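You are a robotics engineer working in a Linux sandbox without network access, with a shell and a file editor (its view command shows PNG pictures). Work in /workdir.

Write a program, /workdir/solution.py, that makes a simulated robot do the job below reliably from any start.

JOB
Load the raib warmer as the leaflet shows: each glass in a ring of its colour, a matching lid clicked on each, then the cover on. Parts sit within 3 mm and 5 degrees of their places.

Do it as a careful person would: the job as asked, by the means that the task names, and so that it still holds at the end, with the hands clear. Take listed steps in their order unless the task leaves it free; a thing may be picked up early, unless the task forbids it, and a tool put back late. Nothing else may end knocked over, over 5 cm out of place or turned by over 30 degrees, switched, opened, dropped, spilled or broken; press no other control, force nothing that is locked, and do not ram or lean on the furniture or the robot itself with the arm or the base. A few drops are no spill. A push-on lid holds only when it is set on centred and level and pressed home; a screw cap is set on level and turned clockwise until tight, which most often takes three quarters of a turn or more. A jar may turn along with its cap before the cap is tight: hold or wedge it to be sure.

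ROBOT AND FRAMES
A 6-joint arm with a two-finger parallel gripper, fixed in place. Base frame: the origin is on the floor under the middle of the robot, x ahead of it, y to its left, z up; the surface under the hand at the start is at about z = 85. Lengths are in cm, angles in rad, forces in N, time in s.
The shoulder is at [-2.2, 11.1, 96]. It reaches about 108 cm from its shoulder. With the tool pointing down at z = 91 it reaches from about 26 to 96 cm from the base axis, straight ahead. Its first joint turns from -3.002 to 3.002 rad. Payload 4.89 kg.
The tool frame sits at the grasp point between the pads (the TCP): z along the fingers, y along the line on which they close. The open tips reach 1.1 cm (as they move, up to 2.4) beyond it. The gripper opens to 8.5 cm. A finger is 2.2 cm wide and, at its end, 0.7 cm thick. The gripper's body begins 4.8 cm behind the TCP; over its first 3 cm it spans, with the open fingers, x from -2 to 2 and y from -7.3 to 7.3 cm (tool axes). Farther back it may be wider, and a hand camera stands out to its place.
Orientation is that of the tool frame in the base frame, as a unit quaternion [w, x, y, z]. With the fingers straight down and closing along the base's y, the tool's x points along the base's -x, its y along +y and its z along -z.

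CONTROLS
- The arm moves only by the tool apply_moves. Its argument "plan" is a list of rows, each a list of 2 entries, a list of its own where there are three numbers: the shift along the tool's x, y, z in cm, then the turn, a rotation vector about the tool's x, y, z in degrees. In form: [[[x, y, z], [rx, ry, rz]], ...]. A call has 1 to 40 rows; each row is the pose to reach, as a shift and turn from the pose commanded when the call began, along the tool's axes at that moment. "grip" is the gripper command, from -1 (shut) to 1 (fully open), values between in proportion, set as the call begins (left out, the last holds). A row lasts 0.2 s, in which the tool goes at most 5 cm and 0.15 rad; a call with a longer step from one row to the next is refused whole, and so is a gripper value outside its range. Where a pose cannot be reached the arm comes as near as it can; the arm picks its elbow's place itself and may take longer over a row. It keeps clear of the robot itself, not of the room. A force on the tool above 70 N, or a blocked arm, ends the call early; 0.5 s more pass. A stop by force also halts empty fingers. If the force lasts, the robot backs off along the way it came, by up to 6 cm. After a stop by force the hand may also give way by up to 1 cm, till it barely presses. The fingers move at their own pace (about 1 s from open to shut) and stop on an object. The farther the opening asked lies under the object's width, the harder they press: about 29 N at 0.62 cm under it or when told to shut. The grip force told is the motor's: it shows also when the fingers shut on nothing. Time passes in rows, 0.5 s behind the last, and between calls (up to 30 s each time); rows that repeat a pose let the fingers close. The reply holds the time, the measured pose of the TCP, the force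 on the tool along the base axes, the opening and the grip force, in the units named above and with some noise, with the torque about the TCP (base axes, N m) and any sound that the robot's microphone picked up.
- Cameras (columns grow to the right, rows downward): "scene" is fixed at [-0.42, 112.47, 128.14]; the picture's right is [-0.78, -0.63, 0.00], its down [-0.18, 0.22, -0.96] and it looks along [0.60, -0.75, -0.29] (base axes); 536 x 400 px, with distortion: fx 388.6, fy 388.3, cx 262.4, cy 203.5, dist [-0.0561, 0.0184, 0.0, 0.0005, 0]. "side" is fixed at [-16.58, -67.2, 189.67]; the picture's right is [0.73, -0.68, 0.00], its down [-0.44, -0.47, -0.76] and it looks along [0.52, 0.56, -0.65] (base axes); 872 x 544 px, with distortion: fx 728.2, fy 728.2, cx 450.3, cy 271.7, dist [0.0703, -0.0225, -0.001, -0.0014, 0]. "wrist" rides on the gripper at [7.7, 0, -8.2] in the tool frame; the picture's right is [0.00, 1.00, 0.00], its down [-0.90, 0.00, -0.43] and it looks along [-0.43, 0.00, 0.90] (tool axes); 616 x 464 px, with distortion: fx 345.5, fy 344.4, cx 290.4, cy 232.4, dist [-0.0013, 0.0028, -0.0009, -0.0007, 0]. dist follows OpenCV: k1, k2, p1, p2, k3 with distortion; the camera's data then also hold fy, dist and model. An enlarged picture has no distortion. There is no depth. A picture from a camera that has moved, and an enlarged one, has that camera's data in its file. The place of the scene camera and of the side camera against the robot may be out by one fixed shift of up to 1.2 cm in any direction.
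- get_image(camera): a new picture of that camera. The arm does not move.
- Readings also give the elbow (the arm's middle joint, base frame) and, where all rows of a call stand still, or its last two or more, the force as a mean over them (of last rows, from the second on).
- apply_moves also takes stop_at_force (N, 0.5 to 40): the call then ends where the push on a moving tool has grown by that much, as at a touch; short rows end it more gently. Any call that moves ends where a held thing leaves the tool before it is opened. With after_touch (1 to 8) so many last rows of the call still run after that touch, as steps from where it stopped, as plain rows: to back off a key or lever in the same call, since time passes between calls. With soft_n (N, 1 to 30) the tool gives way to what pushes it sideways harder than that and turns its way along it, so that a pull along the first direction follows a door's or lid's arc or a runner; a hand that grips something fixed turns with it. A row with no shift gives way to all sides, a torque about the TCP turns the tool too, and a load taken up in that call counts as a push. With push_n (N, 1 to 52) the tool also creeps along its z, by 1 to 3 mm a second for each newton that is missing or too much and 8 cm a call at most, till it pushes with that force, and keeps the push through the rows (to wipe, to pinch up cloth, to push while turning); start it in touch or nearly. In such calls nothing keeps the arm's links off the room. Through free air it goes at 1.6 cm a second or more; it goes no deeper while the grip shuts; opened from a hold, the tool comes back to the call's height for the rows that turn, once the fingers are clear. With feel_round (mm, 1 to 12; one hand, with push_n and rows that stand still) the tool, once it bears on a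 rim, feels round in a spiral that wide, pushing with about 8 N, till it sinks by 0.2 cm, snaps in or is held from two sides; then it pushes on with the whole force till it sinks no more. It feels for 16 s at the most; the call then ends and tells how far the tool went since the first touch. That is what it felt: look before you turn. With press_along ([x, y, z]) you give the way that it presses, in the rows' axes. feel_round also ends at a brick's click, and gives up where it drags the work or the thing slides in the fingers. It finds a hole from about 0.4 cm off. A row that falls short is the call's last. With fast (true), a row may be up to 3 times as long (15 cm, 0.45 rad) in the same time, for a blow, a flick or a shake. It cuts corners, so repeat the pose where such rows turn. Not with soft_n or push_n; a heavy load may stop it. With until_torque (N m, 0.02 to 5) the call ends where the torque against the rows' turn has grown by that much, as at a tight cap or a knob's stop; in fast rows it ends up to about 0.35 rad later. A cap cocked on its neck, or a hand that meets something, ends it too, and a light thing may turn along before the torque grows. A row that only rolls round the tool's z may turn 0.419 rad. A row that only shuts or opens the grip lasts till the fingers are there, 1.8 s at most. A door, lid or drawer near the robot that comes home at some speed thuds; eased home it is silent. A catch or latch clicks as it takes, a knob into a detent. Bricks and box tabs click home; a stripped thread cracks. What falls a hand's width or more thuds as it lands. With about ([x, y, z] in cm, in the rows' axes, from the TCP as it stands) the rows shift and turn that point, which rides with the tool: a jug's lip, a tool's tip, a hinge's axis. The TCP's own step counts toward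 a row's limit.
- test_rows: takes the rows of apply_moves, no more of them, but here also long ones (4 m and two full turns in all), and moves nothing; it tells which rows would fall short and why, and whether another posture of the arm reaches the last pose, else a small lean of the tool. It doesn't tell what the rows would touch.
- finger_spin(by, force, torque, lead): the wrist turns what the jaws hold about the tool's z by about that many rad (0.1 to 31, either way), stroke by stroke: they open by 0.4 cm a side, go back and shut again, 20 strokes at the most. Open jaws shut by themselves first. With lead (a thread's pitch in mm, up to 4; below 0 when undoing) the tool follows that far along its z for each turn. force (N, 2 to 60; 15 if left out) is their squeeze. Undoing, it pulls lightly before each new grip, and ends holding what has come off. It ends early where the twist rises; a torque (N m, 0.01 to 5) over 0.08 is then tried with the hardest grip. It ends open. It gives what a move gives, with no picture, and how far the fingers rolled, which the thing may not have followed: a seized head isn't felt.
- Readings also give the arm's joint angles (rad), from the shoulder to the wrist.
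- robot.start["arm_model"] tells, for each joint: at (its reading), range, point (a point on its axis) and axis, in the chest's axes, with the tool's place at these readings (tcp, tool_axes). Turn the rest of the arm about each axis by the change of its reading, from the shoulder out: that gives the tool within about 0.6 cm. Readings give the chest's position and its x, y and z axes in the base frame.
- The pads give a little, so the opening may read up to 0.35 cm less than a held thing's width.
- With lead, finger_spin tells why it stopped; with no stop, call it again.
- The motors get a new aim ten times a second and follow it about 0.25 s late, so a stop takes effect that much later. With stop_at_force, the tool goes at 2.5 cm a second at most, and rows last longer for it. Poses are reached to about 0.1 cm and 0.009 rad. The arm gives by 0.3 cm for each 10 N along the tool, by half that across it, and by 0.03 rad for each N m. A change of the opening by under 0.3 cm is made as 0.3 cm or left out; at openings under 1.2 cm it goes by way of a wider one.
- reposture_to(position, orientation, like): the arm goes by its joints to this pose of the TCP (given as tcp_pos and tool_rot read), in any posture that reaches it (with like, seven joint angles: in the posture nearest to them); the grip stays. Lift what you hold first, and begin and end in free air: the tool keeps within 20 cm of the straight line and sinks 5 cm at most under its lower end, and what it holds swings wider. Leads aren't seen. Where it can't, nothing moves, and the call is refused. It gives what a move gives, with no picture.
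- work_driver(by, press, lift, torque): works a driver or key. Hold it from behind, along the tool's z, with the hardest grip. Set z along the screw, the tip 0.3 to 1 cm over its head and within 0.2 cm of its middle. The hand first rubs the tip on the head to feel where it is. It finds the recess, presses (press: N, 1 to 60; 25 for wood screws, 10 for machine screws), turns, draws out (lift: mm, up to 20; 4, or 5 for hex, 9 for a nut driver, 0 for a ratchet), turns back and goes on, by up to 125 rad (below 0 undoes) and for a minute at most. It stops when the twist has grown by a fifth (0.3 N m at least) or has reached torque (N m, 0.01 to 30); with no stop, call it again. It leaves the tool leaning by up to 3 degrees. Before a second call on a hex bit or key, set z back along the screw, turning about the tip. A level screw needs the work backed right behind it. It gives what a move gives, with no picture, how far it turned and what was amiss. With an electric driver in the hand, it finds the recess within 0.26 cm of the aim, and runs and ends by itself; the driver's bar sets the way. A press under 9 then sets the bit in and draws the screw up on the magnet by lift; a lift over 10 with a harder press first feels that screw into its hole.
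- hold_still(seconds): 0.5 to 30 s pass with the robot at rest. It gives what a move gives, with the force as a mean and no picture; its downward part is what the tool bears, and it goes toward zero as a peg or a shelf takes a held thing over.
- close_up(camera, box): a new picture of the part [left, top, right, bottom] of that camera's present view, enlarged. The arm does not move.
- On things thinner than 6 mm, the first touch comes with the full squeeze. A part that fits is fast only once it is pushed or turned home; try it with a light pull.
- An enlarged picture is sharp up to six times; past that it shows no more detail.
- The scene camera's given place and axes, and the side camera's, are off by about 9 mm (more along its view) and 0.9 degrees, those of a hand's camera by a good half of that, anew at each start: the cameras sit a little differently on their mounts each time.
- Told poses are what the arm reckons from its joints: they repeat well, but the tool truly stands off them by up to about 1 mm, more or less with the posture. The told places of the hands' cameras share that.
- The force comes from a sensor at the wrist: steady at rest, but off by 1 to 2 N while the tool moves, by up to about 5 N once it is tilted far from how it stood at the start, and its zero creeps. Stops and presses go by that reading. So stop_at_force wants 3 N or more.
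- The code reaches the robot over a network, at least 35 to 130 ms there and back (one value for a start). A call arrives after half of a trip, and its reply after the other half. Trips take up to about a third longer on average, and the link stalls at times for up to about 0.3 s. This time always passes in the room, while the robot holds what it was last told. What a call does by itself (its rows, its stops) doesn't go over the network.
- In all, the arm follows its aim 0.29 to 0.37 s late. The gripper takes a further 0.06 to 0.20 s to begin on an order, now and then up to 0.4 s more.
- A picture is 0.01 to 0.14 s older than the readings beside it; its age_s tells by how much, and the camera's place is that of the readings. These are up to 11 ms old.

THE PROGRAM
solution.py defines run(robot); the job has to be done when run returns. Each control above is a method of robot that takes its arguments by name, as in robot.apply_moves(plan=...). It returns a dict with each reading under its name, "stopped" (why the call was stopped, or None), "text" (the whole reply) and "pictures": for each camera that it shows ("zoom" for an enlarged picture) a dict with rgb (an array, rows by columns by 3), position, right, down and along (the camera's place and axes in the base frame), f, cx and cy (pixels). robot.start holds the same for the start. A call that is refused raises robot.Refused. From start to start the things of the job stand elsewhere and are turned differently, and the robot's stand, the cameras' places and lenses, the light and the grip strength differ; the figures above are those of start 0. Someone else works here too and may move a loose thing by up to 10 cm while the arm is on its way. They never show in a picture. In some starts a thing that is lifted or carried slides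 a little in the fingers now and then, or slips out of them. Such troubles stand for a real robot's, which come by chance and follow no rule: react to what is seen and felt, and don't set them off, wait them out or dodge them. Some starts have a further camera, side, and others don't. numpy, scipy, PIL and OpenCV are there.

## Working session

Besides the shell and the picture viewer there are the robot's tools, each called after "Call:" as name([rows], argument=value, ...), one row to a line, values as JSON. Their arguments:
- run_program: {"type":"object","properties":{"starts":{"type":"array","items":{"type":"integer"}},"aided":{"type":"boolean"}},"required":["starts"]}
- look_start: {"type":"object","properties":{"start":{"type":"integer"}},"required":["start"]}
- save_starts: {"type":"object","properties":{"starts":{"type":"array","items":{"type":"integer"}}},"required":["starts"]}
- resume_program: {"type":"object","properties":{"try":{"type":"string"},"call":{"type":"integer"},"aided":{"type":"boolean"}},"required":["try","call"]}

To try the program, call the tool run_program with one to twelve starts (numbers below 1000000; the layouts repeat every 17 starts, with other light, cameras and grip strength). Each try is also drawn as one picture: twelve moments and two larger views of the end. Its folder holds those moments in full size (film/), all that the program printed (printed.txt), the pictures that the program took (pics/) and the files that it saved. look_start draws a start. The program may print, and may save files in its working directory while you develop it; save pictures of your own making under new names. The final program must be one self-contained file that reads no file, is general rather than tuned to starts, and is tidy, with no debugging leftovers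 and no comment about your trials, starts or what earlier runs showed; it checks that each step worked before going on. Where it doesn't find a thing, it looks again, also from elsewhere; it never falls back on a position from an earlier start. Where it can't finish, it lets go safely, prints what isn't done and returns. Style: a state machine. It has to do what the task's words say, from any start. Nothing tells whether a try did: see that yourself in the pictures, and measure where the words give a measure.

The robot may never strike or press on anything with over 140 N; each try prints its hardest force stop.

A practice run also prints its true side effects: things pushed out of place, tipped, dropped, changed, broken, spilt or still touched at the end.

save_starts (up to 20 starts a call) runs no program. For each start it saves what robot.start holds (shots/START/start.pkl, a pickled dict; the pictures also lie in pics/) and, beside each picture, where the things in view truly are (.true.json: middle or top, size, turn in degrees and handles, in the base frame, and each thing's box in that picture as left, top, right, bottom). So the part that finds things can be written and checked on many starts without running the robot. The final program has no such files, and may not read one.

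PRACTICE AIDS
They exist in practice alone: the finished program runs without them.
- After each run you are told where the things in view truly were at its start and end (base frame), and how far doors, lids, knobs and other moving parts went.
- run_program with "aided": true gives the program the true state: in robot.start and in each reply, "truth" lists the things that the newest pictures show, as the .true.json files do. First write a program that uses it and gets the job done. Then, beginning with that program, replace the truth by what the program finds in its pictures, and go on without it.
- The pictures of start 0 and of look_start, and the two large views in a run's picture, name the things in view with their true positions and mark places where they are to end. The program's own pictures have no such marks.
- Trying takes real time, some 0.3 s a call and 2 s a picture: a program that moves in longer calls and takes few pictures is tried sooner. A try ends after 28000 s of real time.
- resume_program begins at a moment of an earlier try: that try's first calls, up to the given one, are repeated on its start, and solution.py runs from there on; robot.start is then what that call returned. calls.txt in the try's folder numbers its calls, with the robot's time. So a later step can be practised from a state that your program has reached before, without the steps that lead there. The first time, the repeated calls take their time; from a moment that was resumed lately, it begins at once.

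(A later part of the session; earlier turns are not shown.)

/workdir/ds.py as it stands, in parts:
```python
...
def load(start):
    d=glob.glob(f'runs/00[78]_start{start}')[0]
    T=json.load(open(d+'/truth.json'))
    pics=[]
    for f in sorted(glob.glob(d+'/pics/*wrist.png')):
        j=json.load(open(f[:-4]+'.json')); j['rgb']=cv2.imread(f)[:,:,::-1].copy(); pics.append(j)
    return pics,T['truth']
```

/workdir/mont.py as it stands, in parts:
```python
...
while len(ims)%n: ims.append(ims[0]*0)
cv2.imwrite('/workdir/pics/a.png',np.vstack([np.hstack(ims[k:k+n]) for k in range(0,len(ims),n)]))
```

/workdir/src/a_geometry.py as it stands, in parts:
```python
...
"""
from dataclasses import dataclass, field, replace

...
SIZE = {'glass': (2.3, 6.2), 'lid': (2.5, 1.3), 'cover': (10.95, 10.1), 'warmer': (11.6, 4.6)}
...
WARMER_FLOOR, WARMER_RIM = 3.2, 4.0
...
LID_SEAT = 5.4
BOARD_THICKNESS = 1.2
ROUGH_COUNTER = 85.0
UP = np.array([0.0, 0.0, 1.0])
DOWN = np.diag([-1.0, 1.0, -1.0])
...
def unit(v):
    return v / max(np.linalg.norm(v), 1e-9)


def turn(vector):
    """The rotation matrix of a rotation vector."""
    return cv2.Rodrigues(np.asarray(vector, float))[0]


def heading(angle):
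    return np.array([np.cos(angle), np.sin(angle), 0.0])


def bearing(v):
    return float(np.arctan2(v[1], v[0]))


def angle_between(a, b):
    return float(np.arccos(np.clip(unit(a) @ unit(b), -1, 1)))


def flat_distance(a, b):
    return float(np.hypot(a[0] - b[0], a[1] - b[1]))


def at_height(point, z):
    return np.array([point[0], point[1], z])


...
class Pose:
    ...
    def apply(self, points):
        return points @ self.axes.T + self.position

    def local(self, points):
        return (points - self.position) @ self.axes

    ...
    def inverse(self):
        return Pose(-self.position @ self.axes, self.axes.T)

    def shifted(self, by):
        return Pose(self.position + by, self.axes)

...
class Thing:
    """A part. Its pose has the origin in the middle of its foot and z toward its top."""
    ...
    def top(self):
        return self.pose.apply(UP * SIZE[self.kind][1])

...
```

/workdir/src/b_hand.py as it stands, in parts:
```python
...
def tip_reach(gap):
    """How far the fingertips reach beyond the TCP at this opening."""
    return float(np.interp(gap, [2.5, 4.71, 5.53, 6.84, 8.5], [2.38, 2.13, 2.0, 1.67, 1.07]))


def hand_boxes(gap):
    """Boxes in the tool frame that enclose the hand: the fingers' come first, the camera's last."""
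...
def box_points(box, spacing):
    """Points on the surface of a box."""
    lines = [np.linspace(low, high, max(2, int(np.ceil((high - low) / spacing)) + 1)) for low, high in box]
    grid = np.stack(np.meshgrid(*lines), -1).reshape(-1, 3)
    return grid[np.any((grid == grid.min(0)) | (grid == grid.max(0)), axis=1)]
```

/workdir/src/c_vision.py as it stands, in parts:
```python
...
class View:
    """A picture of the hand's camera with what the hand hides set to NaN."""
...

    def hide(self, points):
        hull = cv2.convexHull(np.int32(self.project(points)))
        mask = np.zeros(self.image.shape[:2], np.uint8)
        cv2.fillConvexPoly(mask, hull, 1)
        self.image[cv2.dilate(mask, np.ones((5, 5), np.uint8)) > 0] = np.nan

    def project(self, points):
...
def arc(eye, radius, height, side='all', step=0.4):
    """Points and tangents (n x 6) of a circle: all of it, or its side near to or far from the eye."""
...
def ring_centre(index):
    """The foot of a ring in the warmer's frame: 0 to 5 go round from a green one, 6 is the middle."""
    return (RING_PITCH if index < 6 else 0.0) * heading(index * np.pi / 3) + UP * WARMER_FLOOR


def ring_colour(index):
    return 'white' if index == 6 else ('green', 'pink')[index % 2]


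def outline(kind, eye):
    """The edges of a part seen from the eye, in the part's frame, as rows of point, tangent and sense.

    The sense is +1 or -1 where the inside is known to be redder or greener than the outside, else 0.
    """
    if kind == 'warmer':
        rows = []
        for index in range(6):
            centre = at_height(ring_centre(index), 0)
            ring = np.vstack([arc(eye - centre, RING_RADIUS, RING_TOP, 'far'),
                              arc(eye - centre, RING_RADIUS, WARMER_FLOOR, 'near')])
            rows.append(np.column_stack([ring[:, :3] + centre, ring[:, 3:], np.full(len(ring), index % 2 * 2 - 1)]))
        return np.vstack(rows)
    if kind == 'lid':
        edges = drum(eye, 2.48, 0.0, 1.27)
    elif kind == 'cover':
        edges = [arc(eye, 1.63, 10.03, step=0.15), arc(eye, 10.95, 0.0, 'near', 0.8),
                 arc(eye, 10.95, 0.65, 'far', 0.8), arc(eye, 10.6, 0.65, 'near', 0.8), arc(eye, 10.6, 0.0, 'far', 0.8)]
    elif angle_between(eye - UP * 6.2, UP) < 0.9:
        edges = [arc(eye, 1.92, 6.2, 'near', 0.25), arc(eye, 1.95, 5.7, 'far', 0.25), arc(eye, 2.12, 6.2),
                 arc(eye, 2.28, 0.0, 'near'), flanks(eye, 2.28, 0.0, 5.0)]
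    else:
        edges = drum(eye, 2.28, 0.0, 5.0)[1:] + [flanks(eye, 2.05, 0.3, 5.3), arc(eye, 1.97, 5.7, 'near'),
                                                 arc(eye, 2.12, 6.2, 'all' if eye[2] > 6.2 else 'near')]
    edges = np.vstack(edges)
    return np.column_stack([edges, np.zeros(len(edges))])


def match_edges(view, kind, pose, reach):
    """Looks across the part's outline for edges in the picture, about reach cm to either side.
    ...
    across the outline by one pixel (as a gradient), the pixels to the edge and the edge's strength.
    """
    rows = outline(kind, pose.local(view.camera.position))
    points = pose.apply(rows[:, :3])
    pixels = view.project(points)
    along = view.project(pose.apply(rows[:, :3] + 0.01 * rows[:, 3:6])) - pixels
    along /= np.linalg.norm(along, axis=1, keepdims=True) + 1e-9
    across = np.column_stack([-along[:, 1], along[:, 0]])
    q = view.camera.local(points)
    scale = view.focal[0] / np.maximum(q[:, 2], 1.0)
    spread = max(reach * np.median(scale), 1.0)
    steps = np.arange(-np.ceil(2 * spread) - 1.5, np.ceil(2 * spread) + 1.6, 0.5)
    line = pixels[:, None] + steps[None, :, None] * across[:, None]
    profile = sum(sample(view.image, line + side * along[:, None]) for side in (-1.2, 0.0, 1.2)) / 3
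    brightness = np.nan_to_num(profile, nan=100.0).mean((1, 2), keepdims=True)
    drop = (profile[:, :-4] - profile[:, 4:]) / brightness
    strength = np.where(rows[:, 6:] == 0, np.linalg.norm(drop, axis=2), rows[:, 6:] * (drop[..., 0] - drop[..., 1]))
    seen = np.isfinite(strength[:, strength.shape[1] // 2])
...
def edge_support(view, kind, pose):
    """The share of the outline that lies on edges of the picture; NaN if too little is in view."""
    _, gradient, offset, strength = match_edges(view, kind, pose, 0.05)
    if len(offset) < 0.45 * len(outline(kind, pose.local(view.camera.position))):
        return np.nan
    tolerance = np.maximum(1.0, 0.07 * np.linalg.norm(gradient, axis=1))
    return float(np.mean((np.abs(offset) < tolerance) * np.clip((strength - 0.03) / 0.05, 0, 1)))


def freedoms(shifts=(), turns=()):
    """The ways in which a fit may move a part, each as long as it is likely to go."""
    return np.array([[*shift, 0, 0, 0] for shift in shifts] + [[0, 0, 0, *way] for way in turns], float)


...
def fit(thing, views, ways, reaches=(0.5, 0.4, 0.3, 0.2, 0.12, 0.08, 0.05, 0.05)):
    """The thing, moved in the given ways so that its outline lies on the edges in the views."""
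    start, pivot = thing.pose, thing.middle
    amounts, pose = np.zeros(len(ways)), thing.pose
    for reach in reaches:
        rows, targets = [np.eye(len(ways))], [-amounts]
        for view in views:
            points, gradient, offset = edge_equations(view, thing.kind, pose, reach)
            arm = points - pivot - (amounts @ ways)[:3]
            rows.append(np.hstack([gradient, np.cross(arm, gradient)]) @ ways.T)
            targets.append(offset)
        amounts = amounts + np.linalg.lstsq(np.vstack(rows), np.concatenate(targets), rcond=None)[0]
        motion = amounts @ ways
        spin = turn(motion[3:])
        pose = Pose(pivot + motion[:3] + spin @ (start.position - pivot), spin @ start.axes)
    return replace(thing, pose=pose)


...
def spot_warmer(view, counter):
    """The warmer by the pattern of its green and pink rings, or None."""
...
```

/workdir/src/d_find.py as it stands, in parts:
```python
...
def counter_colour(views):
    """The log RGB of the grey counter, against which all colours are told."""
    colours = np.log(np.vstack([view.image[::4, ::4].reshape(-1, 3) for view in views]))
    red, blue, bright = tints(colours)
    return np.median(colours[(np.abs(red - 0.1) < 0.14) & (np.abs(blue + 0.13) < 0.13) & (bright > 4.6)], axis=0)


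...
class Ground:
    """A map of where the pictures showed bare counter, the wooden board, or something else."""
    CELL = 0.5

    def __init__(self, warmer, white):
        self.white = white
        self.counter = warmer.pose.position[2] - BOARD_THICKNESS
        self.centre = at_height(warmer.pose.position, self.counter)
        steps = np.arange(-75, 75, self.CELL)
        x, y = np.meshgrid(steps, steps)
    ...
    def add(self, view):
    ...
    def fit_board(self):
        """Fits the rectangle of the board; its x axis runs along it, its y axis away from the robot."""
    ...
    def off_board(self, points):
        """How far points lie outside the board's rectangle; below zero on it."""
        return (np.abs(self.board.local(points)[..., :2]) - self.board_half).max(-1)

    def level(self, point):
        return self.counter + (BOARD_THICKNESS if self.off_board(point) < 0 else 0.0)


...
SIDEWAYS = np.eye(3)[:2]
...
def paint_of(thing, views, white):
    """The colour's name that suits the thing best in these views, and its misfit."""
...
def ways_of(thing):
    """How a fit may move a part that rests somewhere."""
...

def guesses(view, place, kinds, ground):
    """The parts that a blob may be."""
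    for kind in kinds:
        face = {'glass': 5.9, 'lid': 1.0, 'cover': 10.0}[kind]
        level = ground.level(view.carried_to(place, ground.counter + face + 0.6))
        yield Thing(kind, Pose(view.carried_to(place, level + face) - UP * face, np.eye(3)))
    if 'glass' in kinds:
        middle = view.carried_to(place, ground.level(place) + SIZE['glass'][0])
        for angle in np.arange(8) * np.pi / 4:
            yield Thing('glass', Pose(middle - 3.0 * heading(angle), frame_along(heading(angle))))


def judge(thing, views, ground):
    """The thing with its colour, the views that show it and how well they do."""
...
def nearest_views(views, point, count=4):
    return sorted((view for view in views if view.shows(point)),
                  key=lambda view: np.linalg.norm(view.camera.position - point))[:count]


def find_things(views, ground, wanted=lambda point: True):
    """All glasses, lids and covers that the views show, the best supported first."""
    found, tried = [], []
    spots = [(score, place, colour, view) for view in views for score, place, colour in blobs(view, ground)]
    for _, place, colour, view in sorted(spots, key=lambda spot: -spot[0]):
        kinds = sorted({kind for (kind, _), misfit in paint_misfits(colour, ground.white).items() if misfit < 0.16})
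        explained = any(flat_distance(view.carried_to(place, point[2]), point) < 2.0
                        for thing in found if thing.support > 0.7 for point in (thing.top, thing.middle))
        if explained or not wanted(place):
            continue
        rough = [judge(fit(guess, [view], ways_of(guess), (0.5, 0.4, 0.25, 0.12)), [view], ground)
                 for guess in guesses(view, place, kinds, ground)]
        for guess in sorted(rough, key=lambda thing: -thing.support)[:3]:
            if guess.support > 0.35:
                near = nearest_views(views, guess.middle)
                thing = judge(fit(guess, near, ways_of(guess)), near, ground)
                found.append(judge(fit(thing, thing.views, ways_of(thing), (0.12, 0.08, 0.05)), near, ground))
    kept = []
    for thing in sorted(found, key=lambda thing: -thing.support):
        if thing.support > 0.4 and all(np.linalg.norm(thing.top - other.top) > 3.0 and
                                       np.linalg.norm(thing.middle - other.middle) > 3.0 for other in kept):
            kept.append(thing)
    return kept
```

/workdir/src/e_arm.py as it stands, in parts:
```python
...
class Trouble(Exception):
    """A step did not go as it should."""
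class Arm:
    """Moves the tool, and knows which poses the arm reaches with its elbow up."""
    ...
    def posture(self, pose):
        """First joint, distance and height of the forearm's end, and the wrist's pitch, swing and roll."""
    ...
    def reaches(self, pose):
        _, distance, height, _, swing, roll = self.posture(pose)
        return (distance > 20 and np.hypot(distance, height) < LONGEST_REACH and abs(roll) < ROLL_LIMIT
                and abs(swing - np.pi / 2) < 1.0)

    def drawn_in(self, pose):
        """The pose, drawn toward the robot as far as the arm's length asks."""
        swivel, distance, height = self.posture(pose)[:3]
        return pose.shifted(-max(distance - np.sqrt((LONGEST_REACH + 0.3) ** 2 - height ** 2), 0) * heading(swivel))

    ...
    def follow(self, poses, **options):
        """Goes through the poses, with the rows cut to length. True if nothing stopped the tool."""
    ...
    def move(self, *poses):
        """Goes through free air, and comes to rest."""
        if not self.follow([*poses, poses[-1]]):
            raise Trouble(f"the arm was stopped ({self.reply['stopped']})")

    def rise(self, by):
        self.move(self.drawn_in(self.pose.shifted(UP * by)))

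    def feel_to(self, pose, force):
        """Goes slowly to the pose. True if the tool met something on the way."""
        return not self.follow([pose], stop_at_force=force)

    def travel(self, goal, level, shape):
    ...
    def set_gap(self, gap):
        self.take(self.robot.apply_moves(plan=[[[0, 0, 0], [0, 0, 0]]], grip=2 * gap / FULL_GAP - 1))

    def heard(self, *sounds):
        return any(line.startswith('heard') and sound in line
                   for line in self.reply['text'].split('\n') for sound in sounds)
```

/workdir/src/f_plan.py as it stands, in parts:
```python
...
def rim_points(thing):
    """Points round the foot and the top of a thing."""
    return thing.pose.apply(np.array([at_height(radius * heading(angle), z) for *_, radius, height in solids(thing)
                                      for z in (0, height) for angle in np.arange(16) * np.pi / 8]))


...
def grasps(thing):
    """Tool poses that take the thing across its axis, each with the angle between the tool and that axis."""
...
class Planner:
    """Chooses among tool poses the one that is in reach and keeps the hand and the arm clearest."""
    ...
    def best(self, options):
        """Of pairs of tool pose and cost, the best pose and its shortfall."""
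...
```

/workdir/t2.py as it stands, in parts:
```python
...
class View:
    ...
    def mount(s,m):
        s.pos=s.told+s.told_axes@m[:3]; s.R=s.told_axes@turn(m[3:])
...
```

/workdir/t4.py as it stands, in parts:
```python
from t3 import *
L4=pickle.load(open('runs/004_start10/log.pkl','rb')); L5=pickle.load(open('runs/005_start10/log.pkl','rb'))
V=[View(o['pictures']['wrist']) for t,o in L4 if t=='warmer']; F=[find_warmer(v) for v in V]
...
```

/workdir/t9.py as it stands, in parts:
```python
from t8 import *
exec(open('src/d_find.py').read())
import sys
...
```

```bash
cd /workdir && df -h . | tail -1 && python3 - <<'EOF'
s=open('src/e_arm.py').read()
s=s.replace('''    def feel_to(self, pose, force):
        """Goes slowly to the pose. True if the tool met something on the way."""
        return not self.follow([pose], stop_at_force=force)
''','''    def feel_down(self, pose, force, gently):
        """Lowers the tool to the pose, the last cm of the way gently. True if it met something."""
        gently = min(gently, self.pose.position[2] - pose.position[2])
        heights = np.linspace(gently, 0, int(np.clip(gently / 0.15, 1, 17)) + 1)
        return not self.follow([pose.shifted(UP * height) for height in heights], stop_at_force=force)
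''')
open('src/e_arm.py','w').write(s)
s=open('src/c_vision.py').read()
s=s.replace('''        rows = []
        for index in range(6):''','''        rim = arc(eye, 11.55, WARMER_RIM, step=0.8)
        rows = [np.column_stack([rim, np.zeros(len(rim))])]
        for index in range(6):''')
s=s.replace("if len(offset) < 0.45 * len(outline","if len(offset) < (0.15 if kind == 'warmer' else 0.4) * len(outline")
s=s.replace("""    q = view.camera.local(points)
    scale""","""    q = view.camera.local(points)
    scale""")
open('src/c_vision.py','w').write(s)
s=open('src/d_find.py').read()
s=s.replace('''def guesses(view''','''def best_fit(thing, views, ways, tries):
    """The best of the fits that begin at the thing, shifted and turned by each of the tries."""
    fits = []
    for motion in [np.zeros(6), *tries, *-tries]:
        spin = turn(motion[3:])
        start = Pose(thing.middle + motion[:3] + spin @ (thing.pose.position - thing.middle), spin @ thing.pose.axes)
        fitted = fit(replace(thing, pose=start), views, ways, (0.3, 0.2, 0.15, 0.1, 0.07, 0.05, 0.05))
        supports = [edge_support(view, thing.kind, fitted.pose) for view in views]
        fits.append(replace(fitted, support=float(np.nanmean(supports)) if np.isfinite(supports).any() else 0.0))
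        if fits[-1].support > 0.85:
            break
    return max(fits, key=lambda fitted: fitted.support)


def refine(thing, views, ground):
    """The part's pose from these views; a part that stands flat on the ground is put exactly so."""
    if thing.kind == 'lid':
        tries = freedoms([UP * 0.4], SIDEWAYS * 0.3)
    elif thing.kind == 'glass' and thing.tilt > 1.0:
        tries = freedoms([thing.pose.axis * 0.5, UP * 0.4], [UP * 0.15])
    else:
        tries = freedoms(SIDEWAYS * 0.25)
    thing = best_fit(thing, views, ways_of(thing), tries)
    flat = Pose(at_height(thing.middle, ground.level(thing.middle)), np.eye(3))
    if thing.tilt < 0.15 and abs(thing.pose.position[2] - flat.position[2]) < 0.4:
        standing = best_fit(replace(thing, pose=flat), views, freedoms(SIDEWAYS), freedoms(SIDEWAYS * 0.2))
        if standing.support > thing.support - 0.12:
            return standing
    return thing


def guesses(view''')
s=s.replace("found.append(judge(fit(thing, thing.views, ways_of(thing), (0.12, 0.08, 0.05)), near, ground))","found.append(judge(refine(thing, thing.views, ground), near, ground) if thing.support > 0.35 else thing)")
open('src/d_find.py','w').write(s)
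EOF
cat > src/g_job.py <<'EOF'


# ---------------------------------------------------------------- the job

# The leaflet's order: white, pink, green, first the glasses and then the lids.
STEPS = [(kind, ring) for kind in ('glass', 'lid') for ring in (6, 1, 3, 5, 0, 2, 4)] + [('cover', 6)]
SEEN = 0.5
MOST_TROUBLES = 8


def step_name(step):
    kind, ring = step
    return kind if kind == 'cover' else f'{ring_colour(ring)} {kind}'


class Job:
    """The state machine. Each state is a method that returns the next one."""

    def __init__(self, robot):
        self.robot, self.arm = robot, Arm(robot)
        self.mount = np.zeros(6)
        self.warmer = self.ground = None
        self.loose = []
        self.done = []
        self.thing = None
        self.hold = None
        self.goal = None
        self.troubles = self.surveys = self.moves = 0

    def run(self):
        state = self.find_warmer
        while state:
            try:
                state = state()
            except (Trouble, self.robot.Refused) as trouble:
                print(f'{step_name(self.step)}: {trouble}')
                self.troubles += 1
                state = self.recover if self.troubles < MOST_TROUBLES else self.give_up
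        for step in STEPS[len(self.done):]:
            print(f'Not done: the {step_name(step)} is not in its place.')

    # What is known

    @property
    def step(self):
        return STEPS[min(len(self.done), len(STEPS) - 1)]

    @property
    def safe_level(self):
        counter = self.ground.counter if self.ground else ROUGH_COUNTER
        return counter + BOARD_THICKNESS + SIZE['cover'][1] + 1.7 + WARMER_FLOOR * (len(self.done) == len(STEPS))

    def seated(self, step):
        """The part of a step as it is to sit."""
        kind, ring = step
        foot = self.warmer.pose.apply(ring_centre(ring) + UP * LID_SEAT * (kind == 'lid'))
        return Thing(kind, Pose(foot, np.eye(3)), '' if kind == 'cover' else ring_colour(ring))

    def held(self):
        return replace(self.thing, pose=self.arm.pose @ self.hold)

    def holding(self):
        return self.hold is not None and abs(self.arm.gap - GRIP_WIDTH[self.thing.kind]) < 0.5

    def planner(self):
        return Planner(self.arm, self.ground, [self.warmer, *map(self.seated, self.done), *self.loose],
                       GRIP_WIDTH[self.thing.kind] + 1.2)

    def effort(self, tool):
        """A small cost for leaning the tool and for turning it from how it stands."""
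        return angle_between(tool.axis, -UP) + 0.1 * np.linalg.norm(tool.axes - self.arm.pose.axes)

    # Moving and looking

    def shape(self):
        """Points of the hand and of what it holds, in the tool frame."""
        points = [box_points(box, 99) for box in hand_boxes(self.arm.gap)]
        return np.vstack(points + ([rim_points(replace(self.thing, pose=self.hold))] if self.hold else []))

    def travel(self, goal):
        self.arm.travel(self.arm.drawn_in(goal), self.safe_level, self.shape())

    def raised(self, tool):
        """The tool pose at the height at which it passes over everything."""
        return tool.shifted(UP * (self.safe_level - tool.apply(self.shape())[:, 2].min()))

    def look(self):
        picture = self.robot.get_image(camera='wrist')['pictures']['wrist']
        return View(picture, self.mount, self.arm.pose, self.arm.gap)

    def look_at(self, target, distance, roll=0.0, lean=0.0):
        """A view with the target above the fingers. The tool leans outward as far as its reach asks."""
        outward = bearing(target - self.arm.shoulder)
        for more in np.arange(0, 0.9, 0.1):
            axes = turn(-(lean + more) * heading(outward + np.pi / 2)) @ turn(UP * (outward + roll)) @ DOWN
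            tool = Pose(target - axes @ (CAMERA + distance * unit(np.array([-0.23, 0.0, 1.0]))), axes)
            tool = max(tool, self.raised(tool), key=lambda pose: pose.position[2])
            if self.arm.reaches(tool):
                break
        self.travel(tool)
        view = self.look()
        if self.hold:
            view.hide(rim_points(self.held()))
        return view

    def track_warmer(self, views):
        """Brings the warmer's place up to date. False if it is not about where it was."""
        for view in views:
            for step in self.done:
                view.hide(rim_points(self.seated(step)))
        warmer = best_fit(self.warmer, views, freedoms(SIDEWAYS * 0.5, [UP * 0.03]), freedoms(SIDEWAYS * 0.5))
        if warmer.support > 0.45:
            self.warmer = warmer
        return warmer.support > 0.45

    def measure_hold(self, view):
        """Corrects how the part sits in the fingers, where it can only slide and tip between the pads."""
        x, y, z = self.arm.pose.axes.T
        thing = best_fit(self.held(), [view], freedoms([x * 0.3, y * 0.03, z * 0.3], [y * 0.08]),
                         freedoms([x * 0.5, z * 0.6], [y * 0.2]))
        if thing.support > SEEN:
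            self.hold = self.arm.pose.inverse() @ thing.pose
        if thing.kind != 'cover':
            view.hide(rim_points(self.held()))

    def placings(self, pose):
        """The tool poses that put the held part at this pose, turned any way about the upright."""
        for spin in np.radians(np.arange(0, 360, 5)):
            tool = Pose(pose.position, turn(UP * spin) @ pose.axes) @ self.hold.inverse()
            yield tool, self.effort(tool)

    def levelled(self, foot):
        """The tool pose, turned as little as may be, that has the held part upright with its foot there."""
        axis = self.held().pose.axis
        axes = turn(unit(np.cross(axis, UP)) * angle_between(axis, UP)) @ self.arm.pose.axes
        return Pose(foot - axes @ self.hold.position, axes)

    def let_go(self):
        self.arm.set_gap(GRIP_WIDTH[self.thing.kind] + 1.1)
        self.hold = None
        self.arm.move(self.arm.drawn_in(self.raised(self.arm.pose)))
        self.arm.set_gap(FULL_GAP)

    # The states

    def find_warmer(self):
        counter = self.ground.counter if self.ground else ROUGH_COUNTER
        places = [self.arm.shoulder + reach * heading(angle) for reach in (66, 46)
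                  for angle in np.radians([15, 45, -15, 75, -45, -75])]
        for place in ([self.warmer.pose.position] if self.warmer else []) + places:
            view = self.look_at(at_height(place, counter), 44)
            warmer = spot_warmer(view, counter)
            if warmer and not self.ground:
                self.warmer = warmer
                return self.calibrate
            if warmer:
                turns = (warmer.pose @ Pose(np.zeros(3), turn(UP * third * 2 * np.pi / 3)) for third in range(3))
                self.warmer.pose = min(turns, key=lambda pose: np.linalg.norm(pose.axes - self.warmer.pose.axes))
                if self.track_warmer([self.look_at(self.warmer.top, 30)]):
                    return self.aim if self.hold else self.survey
        raise Trouble('the warmer was not found')

    def calibrate(self):
        views = [self.look_at(self.warmer.top, *pose)
                 for pose in ((26, -1.5, 0.3), (25, -0.6, -0.15), (32, 0.0, 0.35), (25, 0.6, -0.15), (26, 1.5, 0.3))]
        sightings = [(view, spot_warmer(view, ROUGH_COUNTER)) for view in views]
        sightings = [(view, warmer) for view, warmer in sightings if warmer]
        if len(sightings) < 4:
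            raise Trouble('the warmer does not show from all sides')
        mount, self.warmer = calibrate(*zip(*sightings))
        if not self.warmer.support > 0.6:
            raise Trouble('the views of the warmer do not agree')
        self.mount = mount
        self.ground = Ground(self.warmer, counter_colour(views))
        for view, _ in sightings:
            self.ground.add(view)
        self.ground.fit_board()
        return self.survey

    def survey(self):
        """Looks along the board, each time from other places, and lists what is still to be loaded."""
        ground, views = self.ground, []
        half = max(ground.board_half[0], 45) + 6
        sides = ((-7, 9), (14, -18), (2, 20), (-24, 4))[self.surveys % 4]
        roll = (0.0, 0.5, -0.5)[self.surveys % 3]
        self.surveys += 1
        middle = ground.board.position if self.surveys > 1 else at_height(self.warmer.pose.position, ground.counter)
        middle = middle - ground.board.local(middle)[1] * ground.board.axes[:, 1]
        for index, along in enumerate(np.linspace(-half, half, 10)):
            target = middle + ground.board.axes @ [along, sides[index % 2], 0]
            square = bearing(ground.board.axes[:, 1]) - bearing(target - self.arm.shoulder)
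            views.append(self.look_at(target, 40, square + roll))
            ground.add(views[-1])
        ground.fit_board()
        found = find_things(views, ground, lambda place: ground.off_board(place) < 28)
        wanted = [step_name(step) for step in STEPS[len(self.done):]]
        self.loose = []
        for thing in found:
            in_place = any(np.linalg.norm(thing.middle - self.seated(step).middle) < 2 for step in self.done)
            if thing.name in wanted and thing.support > SEEN and not in_place:
                wanted.remove(thing.name)
                self.loose.append(thing)
        if not self.track_warmer(nearest_views([View.copy(view) for view in views], self.warmer.top, 3)):
            return self.find_warmer
        return self.survey if wanted and self.surveys == 1 else self.approach

    def approach(self):
        """Brings the open hand over the step's part, and makes sure of its place."""
        choices = [thing for thing in self.loose if thing.name == step_name(self.step)]
        if not choices:
            raise Trouble('it was not found')
        if self.thing not in choices:
            self.thing = min(choices, key=lambda thing: thing.tilt - thing.support)
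        self.travel(self.choose_grasp().shifted(UP * HOVER))
        view = self.look()
        seen = refine(self.thing, [view] + self.thing.views[:3], self.ground)
        if not edge_support(view, seen.kind, seen.pose) > SEEN or paint_of(seen, [view], self.ground.white)[0] != seen.colour:
            raise Trouble('it is not where it was')
        self.thing.pose = seen.pose
        return self.grip

    def choose_grasp(self):
        lying = self.thing.kind == 'glass' and self.thing.tilt > 0.7
        tool, shortfall = self.planner().best(
            (tool, self.effort(tool) + (2.5 * (pitch > 0.9) if lying else 1.5 * pitch)) for tool, pitch in grasps(self.thing))
        if shortfall > 1.5:
            raise Trouble('the hand has no room to take it')
        return tool

    def grip(self):
        arm, thing, tool = self.arm, self.thing, self.choose_grasp()
        if np.linalg.norm(tool.axes - arm.pose.axes) > 0.3:
            self.travel(tool.shifted(UP * HOVER))
        arm.set_gap(GRIP_WIDTH[thing.kind] + 1.3)
        arm.move(arm.drawn_in(tool.shifted(UP * (HOVER - 1))))
        if arm.feel_down(tool, 4, 0.6):
            if arm.pose.position[2] > tool.position[2] + 0.5:
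                raise Trouble('the fingers met something on the way down')
            arm.rise(0.25)
        arm.set_gap(0)
        hold = arm.pose.inverse() @ thing.pose
        self.hold = hold.shifted(-hold.apply(UP * SIZE[thing.kind][1] / 2) * [0, 1, 0])
        if not self.holding():
            raise Trouble(f'the fingers closed to {arm.gap} cm')
        self.loose.remove(thing)
        arm.rise(4)
        return self.aim

    def aim(self):
        """Carries the part to beside its place, and measures both in one picture."""
        kind, ring = self.step
        tool, shortfall = self.planner().best(self.placings(self.seated(self.step).pose))
        if shortfall > 0.6 or angle_between(self.hold.axis, -UP) > (0.75 if kind == 'lid' else 0.45):
            return self.park
        self.travel(self.raised(tool).shifted(-4 * unit(at_height(tool.axes[:, 0], 0))))
        if not self.holding():
            raise Trouble('it has left the fingers')
        view = self.look()
        self.measure_hold(view)
        glass = best_fit(self.seated(('glass', ring)), [view], freedoms([*SIDEWAYS * 0.3, UP * 0.03]),
                         freedoms(SIDEWAYS * 0.25)) if kind == 'lid' else None
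        if not self.track_warmer([view]):
            return self.find_warmer
        if glass and not glass.support > SEEN:
            raise Trouble('its glass does not show')
        self.goal = self.seated(self.step).pose.position
        if glass:
            self.goal = at_height(glass.top, self.goal[2])
        return self.set_in

    def set_in(self):
        """Lowers the part until it bears, and checks by the depth that it went in."""
        arm, kind = self.arm, self.step[0]
        tool = self.levelled(self.goal)
        arm.move(self.raised(tool))
        depth = {'glass': 1.3, 'lid': 0.7, 'cover': 0.8}[kind]
        if not arm.feel_down(tool.shifted(-UP * 0.7), 6, depth + 1.0):
            raise Trouble('it met nothing where it should bear')
        if not self.holding():
            raise Trouble('it has left the fingers')
        if self.held().pose.position[2] > self.goal[2] + 0.6 * depth:
            raise Trouble('it bears on the rim')
        if kind == 'lid':
            return self.press_held
        self.let_go()
        return self.check

    def press_held(self):
        """Presses the lid home while the fingers hold it level."""
        clicked = self.arm.heard('snap', 'click')
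        if not clicked and angle_between(self.arm.pose.axis, -UP) < 0.2:
            self.arm.feel_down(self.arm.pose.shifted(-UP * 1.5), 22, 1.5)
            clicked = self.arm.heard('snap', 'click')
            self.arm.move(self.levelled(self.goal + UP * 0.1))
        self.let_go()
        return self.check if clicked else self.press_top

    def press_top(self):
        """Presses the lid home with the shut fingertips."""
        arm, lid = self.arm, self.inspect()
        arm.set_gap(0)
        tips = Pose(at_height(lid.top, self.seated(self.step).top[2]) + UP * tip_reach(0), DOWN)
        poses = (Pose(tips.position, turn(UP * spin) @ DOWN) for spin in np.radians(np.arange(0, 360, 10)))
        tool = min(filter(arm.reaches, poses), key=self.effort)
        self.travel(tool.shifted(UP * 1.2))
        arm.feel_down(tool.shifted(-UP * 2.0), 32, 2.4)
        clicked = arm.heard('snap', 'click')
        arm.move(self.raised(tool))
        arm.set_gap(FULL_GAP)
        if not clicked:
            raise Trouble('it did not click')
        return self.check

    def inspect(self):
        """The step's part, as seen in its place."""
        seat = self.seated(self.step)
        outward = bearing(seat.top - self.arm.shoulder)
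        roll = (bearing(-self.arm.pose.axes[:, 0]) - outward + np.pi) % (2 * np.pi) - np.pi
        view = self.look_at(seat.top, 20, np.clip(roll, -2.4, 2.4))
        tilts = SIDEWAYS * (0.1 if seat.kind == 'lid' else 0.02)
        seen = best_fit(seat, [view], freedoms([*SIDEWAYS * 0.5, UP * 0.3], tilts), freedoms(SIDEWAYS * 0.3))
        off = seen.top - seat.top
        if not (seen.support > SEEN and np.hypot(off[0], off[1]) < 0.45 and abs(off[2]) < 0.5 and seen.tilt < 0.12):
            raise Trouble('it does not sit in its place')
        return seen

    def check(self):
        self.inspect()
        self.done.append(self.step)
        self.troubles = self.moves = 0
        return self.approach if len(self.done) < len(STEPS) else self.withdraw

    def free_spots(self):
        """Bare places on the counter in front of the board, the roomiest first."""
        ground, spots = self.ground, []
        for along in np.arange(-45, 46, 7.5):
            spot = ground.board.apply(np.array([along, -ground.board_half[1] - 13, 0]))
            near = np.linalg.norm(ground.places - spot, axis=2) < 6
            room = min([flat_distance(spot, thing.middle) - SIZE[thing.kind][0] for thing in [self.warmer, *self.loose]])
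            if ground.bare[near].sum() > 0.8 * ground.seen[near].sum() and 42 < flat_distance(spot, self.arm.shoulder) < 80:
                spots.append((min(room, 14) - 0.05 * flat_distance(spot, self.arm.pose.position), spot))
        return [spot for _, spot in sorted(spots, key=lambda pair: -pair[0])]

    def park(self):
        """Sets the part down on a free spot, to take it anew: upright, or else lying with its mouth to the robot."""
        self.moves += 1
        if self.moves > 5:
            raise Trouble('it cannot be taken so that it fits its place')
        planner, upright = self.planner(), angle_between(self.hold.axis, -UP) < 1.0
        for spot in self.free_spots():
            if upright:
                options = self.placings(Pose(spot, np.eye(3)))
            else:
                across = unit(np.cross(self.hold.axis, [0.0, 1.0, 0.0]))
                over = self.hold.axes.T @ across * -np.sign(across[2])
                axes = np.column_stack([np.cross(over, UP), over, UP]).T[[2, 0, 1]]
                middle = spot + UP * SIZE['glass'][0]
                lying = Pose(middle - axes[:, 2] * 3, axes)
                options = [(tool, cost + angle_between((tool @ self.hold).axis, at_height(self.arm.shoulder - spot, 0)))
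                           for tool, cost in self.placings(lying)]
            tool, shortfall = planner.best(options)
            if shortfall < 0.3:
                break
        else:
            raise Trouble('there is no room to set it down')
        self.travel(tool.shifted(UP * HOVER))
        self.measure_hold(self.look())
        if upright:
            tool = self.levelled(spot)
            self.arm.move(tool.shifted(UP * 4))
        if not self.arm.feel_down(tool.shifted(-UP * 1.0), 4, 1.8) or not self.holding():
            raise Trouble('it was not set down')
        self.thing = replace(self.held(), views=[])
        self.loose.append(self.thing)
        self.let_go()
        return self.approach

    def recover(self):
        """Gets clear, and looks at everything anew."""
        if not self.holding():
            self.hold = None
            self.arm.set_gap(max(self.arm.gap, 6.0))
        if self.raised(self.arm.pose).position[2] > self.arm.pose.position[2]:
            self.arm.follow([self.arm.drawn_in(self.raised(self.arm.pose))])
        if self.hold:
            return self.aim if self.troubles % 2 else self.park
        self.arm.set_gap(FULL_GAP)
        return self.survey if self.ground else self.find_warmer

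    def give_up(self):
        """Puts down what the hand holds, and gets clear."""
        try:
            if self.holding():
                self.moves = 0
                self.park()
            self.withdraw()
        except (Trouble, self.robot.Refused) as trouble:
            print(f'Could not get clear: {trouble}')

    def withdraw(self):
        self.arm.move(self.arm.drawn_in(self.raised(self.arm.pose).shifted(UP * 10)))


def run(robot):
    Job(robot).run()
EOF
python3 - <<'EOF'
s=open('/workdir/src/c_vision.py').read()
s=s.replace('''    def hide(self, points):
''','''    def without(self, things):
        """This view with the things hidden too."""
        view = copy.copy(self)
        view.image = self.image.copy()
        for thing in things:
            view.hide(rim_points(thing))
        return view

    def hide(self, points):
''')
open('/workdir/src/c_vision.py','w').write(s)
s=open('/workdir/src/a_geometry.py').read()
s=s.replace("from dataclasses","import copy\nfrom dataclasses")
open('/workdir/src/a_geometry.py','w').write(s)
s=open('/workdir/src/g_job.py').read()
s=s.replace('''        for view in views:
            for step in self.done:
                view.hide(rim_points(self.seated(step)))
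''','''        views = [view.without(map(self.seated, self.done)) for view in views]
''').replace("[View.copy(view) for view in views]","views")
open('/workdir/src/g_job.py','w').write(s)
EOF
cat > dev.py <<'EOF'


# ======== development wrapper
import pickle, time, traceback
np.set_printoptions(precision=2, suppress=True, linewidth=200)
STOP_AFTER = None
class Proxy:
    def __init__(s, robot):
        s.r = robot; s.start = robot.start; s.Refused = robot.Refused; s.truth = []; s.log = []; s.n = 0; s.state = ''; s.job = None
    def __getattr__(s, name):
        f = getattr(s.r, name)
        def call(**kw):
            o = f(**kw); s.n += 1
            if name in ('get_image', 'close_up'):
                s.truth = o.get('truth', []); j = s.job
                s.log.append(dict(state=s.state, n=s.n, kind=name, tool=(j.arm.pose.position, j.arm.pose.axes), gap=j.arm.gap, truth=s.truth, step=j.step, done=len(j.done),
                                  hold=None if j.hold is None else (j.hold.position, j.hold.axes), mount=j.mount,
                                  thing=None if j.thing is None else (j.thing.kind, j.thing.colour, j.thing.pose.position, j.thing.pose.axes),
                                  warmer=None if j.warmer is None else (j.warmer.pose.position, j.warmer.pose.axes)))
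            elif name == 'apply_moves':
                ex = [l[:70] for l in o['text'].split('\n') if not l.startswith(('clock','tcp_pos','tool_rot','force','ft_t','finger_gap','gripper_f','joint','elbow','chest','mean force'))]
                if ex or 'stop_at_force' in kw or 'push_n' in kw: print('   ~', s.n, np.array(o['tcp_pos']), 'F', o['force'], 'gap', o['finger_gap'], [e.replace('the force on the tool changed by as much as was asked; the commanded','force')[:60] if 'force on the tool changed' not in e else e[:18] for e in ex])
            return o
        return call
def tname(t): return t['name'].replace('raib ', '').replace('warmer cover', 'cover')
def err(px, thing):
    c = [t for t in px.truth if tname(t) == thing.name]
    if not c: return 'no truth'
    t = min(c, key=lambda t: np.linalg.norm(thing.middle - t['centre']))
    return 'err %s tilt %.0f/%s' % (thing.middle - t['centre'], np.degrees(thing.tilt), t['tilt'])
class DevJob(Job):
    def track_warmer(s, views):
        p = s.warmer.pose.position; ok = Job.track_warmer(s, views)
        print('   warmer', ok, 's%.2f' % s.warmer.support, 'moved', s.warmer.pose.position - p, err(s.robot, s.warmer)); return ok
    def measure_hold(s, view):
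        h = s.held(); Job.measure_hold(s, view); k = s.held()
        print('   hold s%.2f' % edge_support(View(*s._last), k.kind, k.pose), 'change', s.arm.pose.axes.T @ (k.middle - h.middle), '%.1f' % np.degrees(angle_between(h.pose.axis, k.pose.axis)), err(s.robot, k))
    def look(s):
        picture = s.robot.get_image(camera='wrist')['pictures']['wrist']; s._last = (picture, s.mount, s.arm.pose, s.arm.gap)
        return View(*s._last)
    def inspect(s):
        t = Job.inspect(s); print('   inspect s%.2f' % t.support, 'off', t.top - s.seated(s.step).top, err(s.robot, t)); return t
def wrap(name):
    def f(s):
        s.robot.state = name; t0 = time.process_time(); n0 = s.robot.n
        if STOP_AFTER and STOP_AFTER(s, name): return None
        try: nxt = getattr(Job, name)(s)
        except Trouble as e:
            print('TROUBLE in', name, 'call', s.robot.n, e); raise
        info = ''
        if name == 'calibrate': info = '%s %s s%.2f %s' % (s.mount[:3], np.degrees(s.mount[3:]), s.warmer.support, err(s.robot, s.warmer))
        if name == 'survey': info = ''.join('\n      %s s%.2f %s tilt %.0f' % (t.name, t.support, t.middle, np.degrees(t.tilt)) for t in s.loose)
        if name == 'approach': info = '%s %s s%.2f %s' % (s.thing.name, s.thing.middle, edge_support(View(*s._last), s.thing.kind, s.thing.pose), err(s.robot, s.thing))
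        if name == 'grip': info = 'gap %s lean %.0f pitch %.0f roll %.0f' % (s.arm.gap, np.degrees(angle_between(s.arm.pose.axis, -UP)), np.degrees(angle_between(s.hold.axis, -UP)), np.degrees(s.arm.posture(s.arm.pose)[5]))
        if name == 'aim' and nxt == s.set_in:
            info = 'goal %s' % s.goal
            if s.step[0] == 'lid': info += ' glass ' + err(s.robot, replace(s.seated(('glass', s.step[1])), pose=Pose(s.goal - UP * LID_SEAT, np.eye(3))))
        print('%s [%d] %.1fs %s' % (name, n0, time.process_time() - t0, info))
        return nxt
    return f
for _n in [n for n in ('find_warmer calibrate survey approach grip aim set_in press_held press_top check park recover give_up withdraw review relocate study pull_test').split() if hasattr(Job, n)]: setattr(DevJob, _n, wrap(_n))
def run(robot):
    px = Proxy(robot); job = DevJob(px); px.job = job
    try: job.run()
    except Exception: traceback.print_exc(); print(traceback.format_exc())
    print('END done', len(job.done), 'calls', px.n, 'clock', job.arm.reply.get('clock'))
    pickle.dump(px.log, open('log.pkl', 'wb'))
EOF
cat > build.sh <<'EOF'
#!/bin/bash
# build.sh final | dev ['extra python']
cat src/[a-g]_*.py > solution.py
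if [ "$1" != final ]; then cat dev.py >> solution.py; echo "$2" >> solution.py; fi
python3 -c "import ast;ast.parse(open('solution.py').read())" && wc -l solution.py
EOF
chmod +x build.sh; ./build.sh dev
```

```text
/dev/vda        252G  1.8G   80G   3% /
1330 solution.py
```

Call:
run_program(starts=[100], aided=true)

```text
start 100: the program ran to its end; ended at 173 s after 72 calls; force stops 0; side effects: none; picture: runs/009_start100/film.png
truly, at the start (base frame, cm): raib warmer middle [69.2, 1.5, 88.5], turned -90.0 degrees; white raib glass middle [78.3, -43.8, 89.3], turned -109.0 degrees; pink raib glass middle [72.2, -18.1, 89.3], turned 163.0 degrees; green raib glass middle [80.1, -25.6, 89.3], turned 81.0 degrees; pink raib glass middle [62.2, -35.6, 89.3], turned -169.0 degrees; green raib glass middle [69.2, -32.0, 89.3], turned -90.0 degrees; pink raib glass middle [80.4, -33.2, 89.3], turned -123.0 degrees; green raib glass middle [63.6, -42.5, 89.3], turned 3.0 degrees; warmer cover middle [69.2, 27.0, 91.2], turned -90.0 degrees; white lid middle [66.6, 54.9, 85.6], turned 86.0 degrees; pink lid middle [76.3, 46.0, 86.8], turned -164.0 degrees; green lid middle [64.0, 42.7, 86.8], turned -67.0 degrees; pink lid middle [60.3, -26.7, 86.8], turned 132.0 degrees; green lid middle [61.0, -16.0, 86.8], turned -90.0 degrees; pink lid middle [71.0, -42.1, 86.8], turned -91.0 degrees; green lid middle [49.6, -27.0, 85.6], turned -96.0 degrees
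truly, at the end (base frame, cm): raib warmer middle [69.2, 1.5, 88.5], turned -90.0 degrees; white raib glass middle [76.3, -41.0, 89.3], turned -125.0 degrees; pink raib glass middle [72.2, -18.1, 89.3], turned 163.0 degrees; green raib glass middle [80.1, -25.6, 89.3], turned 81.0 degrees; pink raib glass middle [62.2, -35.6, 89.3], turned -169.0 degrees; green raib glass middle [69.2, -32.0, 89.3], turned -90.0 degrees; pink raib glass middle [80.4, -33.2, 89.3], turned -123.0 degrees; green raib glass middle [63.6, -42.5, 89.3], turned 3.0 degrees; warmer cover middle [69.2, 27.0, 91.2], turned -90.0 degrees; white lid middle [66.6, 54.9, 85.6], turned 86.0 degrees; pink lid middle [76.3, 46.0, 86.8], turned -164.0 degrees; green lid middle [64.0, 42.7, 86.8], turned -67.0 degrees; pink lid middle [60.3, -26.7, 86.8], turned 132.0 degrees; green lid middle [61.0, -16.0, 86.8], turned -90.0 degrees; pink lid middle [71.0, -42.1, 86.8], turned -91.0 degrees; green lid middle [49.6, -27.0, 85.6], turned -96.0 degrees
t 0
      green lid s0.67 [ 61.07 -15.91  86.92] tilt 0
      white glass s0.66 [ 78.46 -43.63  89.37] tilt 0
      green glass s0.62 [ 63.78 -42.36  89.37] tilt 0
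approach [33] 0.5s white glass [ 78.39 -43.63  89.37] s0.80 err [0.09 0.17 0.07] tilt 0/0
   ~ 38 [ 78.37 -43.6   91.41] F [0.1, -0.4, 0.1] gap 5.9 []
TROUBLE in grip call 39 the fingers closed to 0.0 cm
white glass: the fingers closed to 0.0 cm
recover [39] 0.0s 
   warmer True s0.62 moved [-0.01  0.07  0.  ] err [0.11 0.16 0.07] tilt 0/0
survey [42] 41.6s 
      green lid s0.93 [ 61.07 -15.83  86.92] tilt 0
      pink lid s0.91 [ 60.39 -26.49  86.92] tilt 0
      green lid s0.89 [ 49.68 -26.9   85.72] tilt 0
      pink lid s0.83 [76.3  46.1  86.92] tilt 0
      pink lid s0.83 [ 71.15 -41.93  86.92] tilt 0
      green lid s0.78 [64.   42.86 86.92] tilt 0
      pink glass s0.77 [ 62.29 -35.41  89.37] tilt 0
      green glass s0.76 [ 63.71 -42.28  89.37] tilt 0
      cover s0.69 [69.23 27.06 91.32] tilt 0
      white lid s0.69 [66.59 54.85 85.72] tilt 0
      pink glass s0.67 [ 72.21 -17.89  89.37] tilt 0
      white glass s0.64 [ 76.42 -40.77  89.37] tilt 0
      green glass s0.62 [ 80.16 -25.34  89.37] tilt 0
      pink glass s0.59 [ 80.52 -33.03  89.37] tilt 0
      green glass s0.55 [ 69.28 -31.76  89.37] tilt 0
TROUBLE in approach call 65 it is not where it was
white glass: it is not where it was
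white glass: 1.0070588235294116 is not a number from -1 to 1
white glass: 1.0070588235294116 is not a number from -1 to 1
white glass: 1.0070588235294116 is not a number from -1 to 1
white glass: 1.0070588235294116 is not a number from -1 to 1
white glass: 1.0070588235294116 is not a number from -1 to 1
white glass: 1.0070588235294116 is not a number from -1 to 1
withdraw [65] 0.0s 
give_up [65] 0.0s 
Not done: the white glass is not in its place.
Not done: the pink glass is not in its place.
Not done: the pink glass is not in its place.
Not done: the pink glass is not in its place.
Not done: the green glass is not in its place.
Not done: the green glass is not in its place.
Not done: the green glass is not in its place.
Not done: the white lid is not in its place.
Not done: the pink lid is not in its place.
Not done: the pink lid is not in its place.
Not done: the pink lid is not in its place.
Not done: the green lid is not in its place.
Not done: the green lid is not in its place.
Not done: the green lid is not in its place.
Not done: the cover is not in its place.
END done 0 calls 66 clock 173.1
```

```bash
cd /workdir && wc -l src/*.py && python3 - <<'EOF'
s=open('dev.py').read()
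s=s.replace("STOP_AFTER = None\n","""STOP_AFTER = None
import builtins
_out = []
def print(*a):
    _out.append(' '.join(map(str, a)))
    with open('dev.txt', 'a') as f: f.write(_out[-1] + '\\n')
""")
s=s.replace("    pickle.dump(px.log","    builtins.print(_out[-1], 'troubles', sum(l.startswith('TROUBLE') for l in _out))\n    pickle.dump(px.log")
open('dev.py','w').write(s)
s=open('src/e_arm.py').read()
s=s.replace("grip=2 * gap / FULL_GAP - 1))","grip=min(2 * gap / FULL_GAP - 1, 1.0)))")
open('src/e_arm.py','w').write(s)
EOF
cat > rp.py <<'EOF'
"""offline replay helpers"""
import glob,json,pickle,time,sys,warnings
warnings.simplefilter('ignore')
for f in sorted(glob.glob('/workdir/src/[a-g]_*.py')): exec(compile(open(f).read(),f,'exec'))
np.set_printoptions(precision=2,suppress=True,linewidth=200)
def tname(t): return t['name'].replace('raib ','').replace('warmer cover','cover')
class Run:
    def __init__(s,pat):
        s.d=sorted(glob.glob(f'/workdir/runs/{pat}*'))[0]; s.log=pickle.load(open(s.d+'/log.pkl','rb'))
        s.files=[f for f in sorted(glob.glob(s.d+'/pics/*.png')) if not f.split('/')[-1].startswith('000_')]
        s.files=s.files[len(s.files)-len(s.log):]
        s.mount=s.log[-1]['mount']
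    def pic(s,i):
        j=json.load(open(s.files[i][:-4]+'.json')); j['rgb']=cv2.imread(s.files[i])[:,:,::-1].copy(); return j
    def view(s,i):
        e=s.log[i]; return View(s.pic(i),s.mount,Pose(*e['tool']),e['gap'])
    def idx(s,state): return [i for i,e in enumerate(s.log) if e['state']==state]
    def thing(s,i):
        k,c,p,a=s.log[i]['thing']; return Thing(k,Pose(p,a),c)
    def ground(s):
        cal=[s.view(i) for i in s.idx('calibrate')]; sv=s.idx('survey')[:10]
        g=Ground(Thing('warmer',Pose(*s.log[sv[0]]['warmer'])),counter_colour(cal))
        for v in cal+[s.view(i) for i in sv]: g.add(v)
        g.fit_board(); return g
def draw(view,things,S=1,box=None,label=''):
    im=np.uint8(np.clip(view.whole-8,0,255))[:,:,::-1].copy(); im[np.isnan(view.image[...,0])]//=2
    x0,y0=(0,0) if box is None else box[:2]; w,h=(im.shape[1],im.shape[0]) if box is None else box[2:]
    im=cv2.warpAffine(im,np.float32([[S,0,-x0*S],[0,S,-y0*S]]),(int(w*S),int(h*S)),flags=cv2.INTER_CUBIC)
    for t in things:
        pts,g,o,st=match_edges(view,t.kind,t.pose,0.05); tol=np.maximum(1.0,0.07*np.linalg.norm(g,axis=1))
        for q,ok in zip(view.project(pts),(np.abs(o)<tol)&(st>0.055)):
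            cv2.circle(im,tuple(int(v) for v in np.round((q-[x0,y0])*S)),1,(255,0,0) if ok else (0,0,255),-1)
    cv2.putText(im,label,(3,14),0,.45,(0,255,255),1)
    return im
def zoomed(view,thing,size=300,label=''):
    p=view.project(rim_points(thing)); c=(p.min(0)+p.max(0))/2; h=np.ptp(p,axis=0).max()*.62
    im=draw(view,[thing],size/(2*h),[c[0]-h,c[1]-h,2*h,2*h],label+' %.2f'%edge_support(view,thing.kind,thing.pose)); return cv2.resize(im,(size,size))
def sheet(ims,n,name='/workdir/pics/a.png'):
    ims=list(ims)
    while len(ims)%n: ims.append(ims[0]*0)
    cv2.imwrite(name,np.vstack([np.hstack(ims[k:k+n]) for k in range(0,len(ims),n)]))
EOF
cat > t12.py <<'EOF'
from rp import *
r=Run('009'); g=r.ground(); A=r.idx('approach'); ims=[]
for i in A:
    v=r.view(i); t=refine(r.thing(i),[v],g); ims.append(zoomed(v,t)); print(t.middle,[(x['centre']) for x in r.log[i]['truth'] if 'white raib' in x['name']],paint_of(t,[v],g.white))
    print((v.tool.inverse()@v.told).position)
V=[r.view(i) for i in r.idx('survey')[:10]]
F=find_things(V,g,lambda p:g.off_board(p)<28)
for t in F:
    if t.support>.5 and t.kind!='lid' or t.colour=='white': ims.append(zoomed(t.views[0],t,label=t.name))
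sheet(ims[:12],6)
EOF
python3 t12.py; head -12 runs/009_start100/printed.txt
```

```text
  112 src/a_geometry.py
   32 src/b_hand.py
  264 src/c_vision.py
  234 src/d_find.py
  119 src/e_arm.py
   98 src/f_plan.py
  403 src/g_job.py
 1262 total
[ 78.36 -43.63  89.37] [[78.3, -43.8, 89.3]] ('white', np.float64(0.06320744553583194))
[ 7.65  0.08 -8.14]
[ 76.3  -41.    89.37] [[76.3, -41.0, 89.3]] ('white', np.float64(0.06865886969901658))
[ 7.58 -0.06 -8.12]
find_warmer [0] 0.1s 
calibrate [2] 0.7s [-0.34 -0.52 -0.13] [-0.35 -0.01  0.03] s0.81 err [0.07 0.09 0.07] tilt 0/0
numpy/_core/fromnumeric.py:3860: RuntimeWarning: Mean of empty slice.
  return _methods._mean(a, axis=axis, dtype=dtype,
numpy/_core/_methods.py:136: RuntimeWarning: invalid value encountered in divide
  ret = um.true_divide(
   warmer True s0.76 moved [0.05 0.   0.  ] err [0.12 0.1  0.07] tilt 0/0
survey [12] 55.1s 
      green lid s0.97 [64.03 42.75 86.92] tilt 0
      pink lid s0.92 [ 71.18 -41.93  86.92] tilt 0
      pink lid s0.90 [76.28 46.09 86.92] tilt 0
      pink lid s0.85 [ 60.39 -26.58  86.92] tilt 0
```

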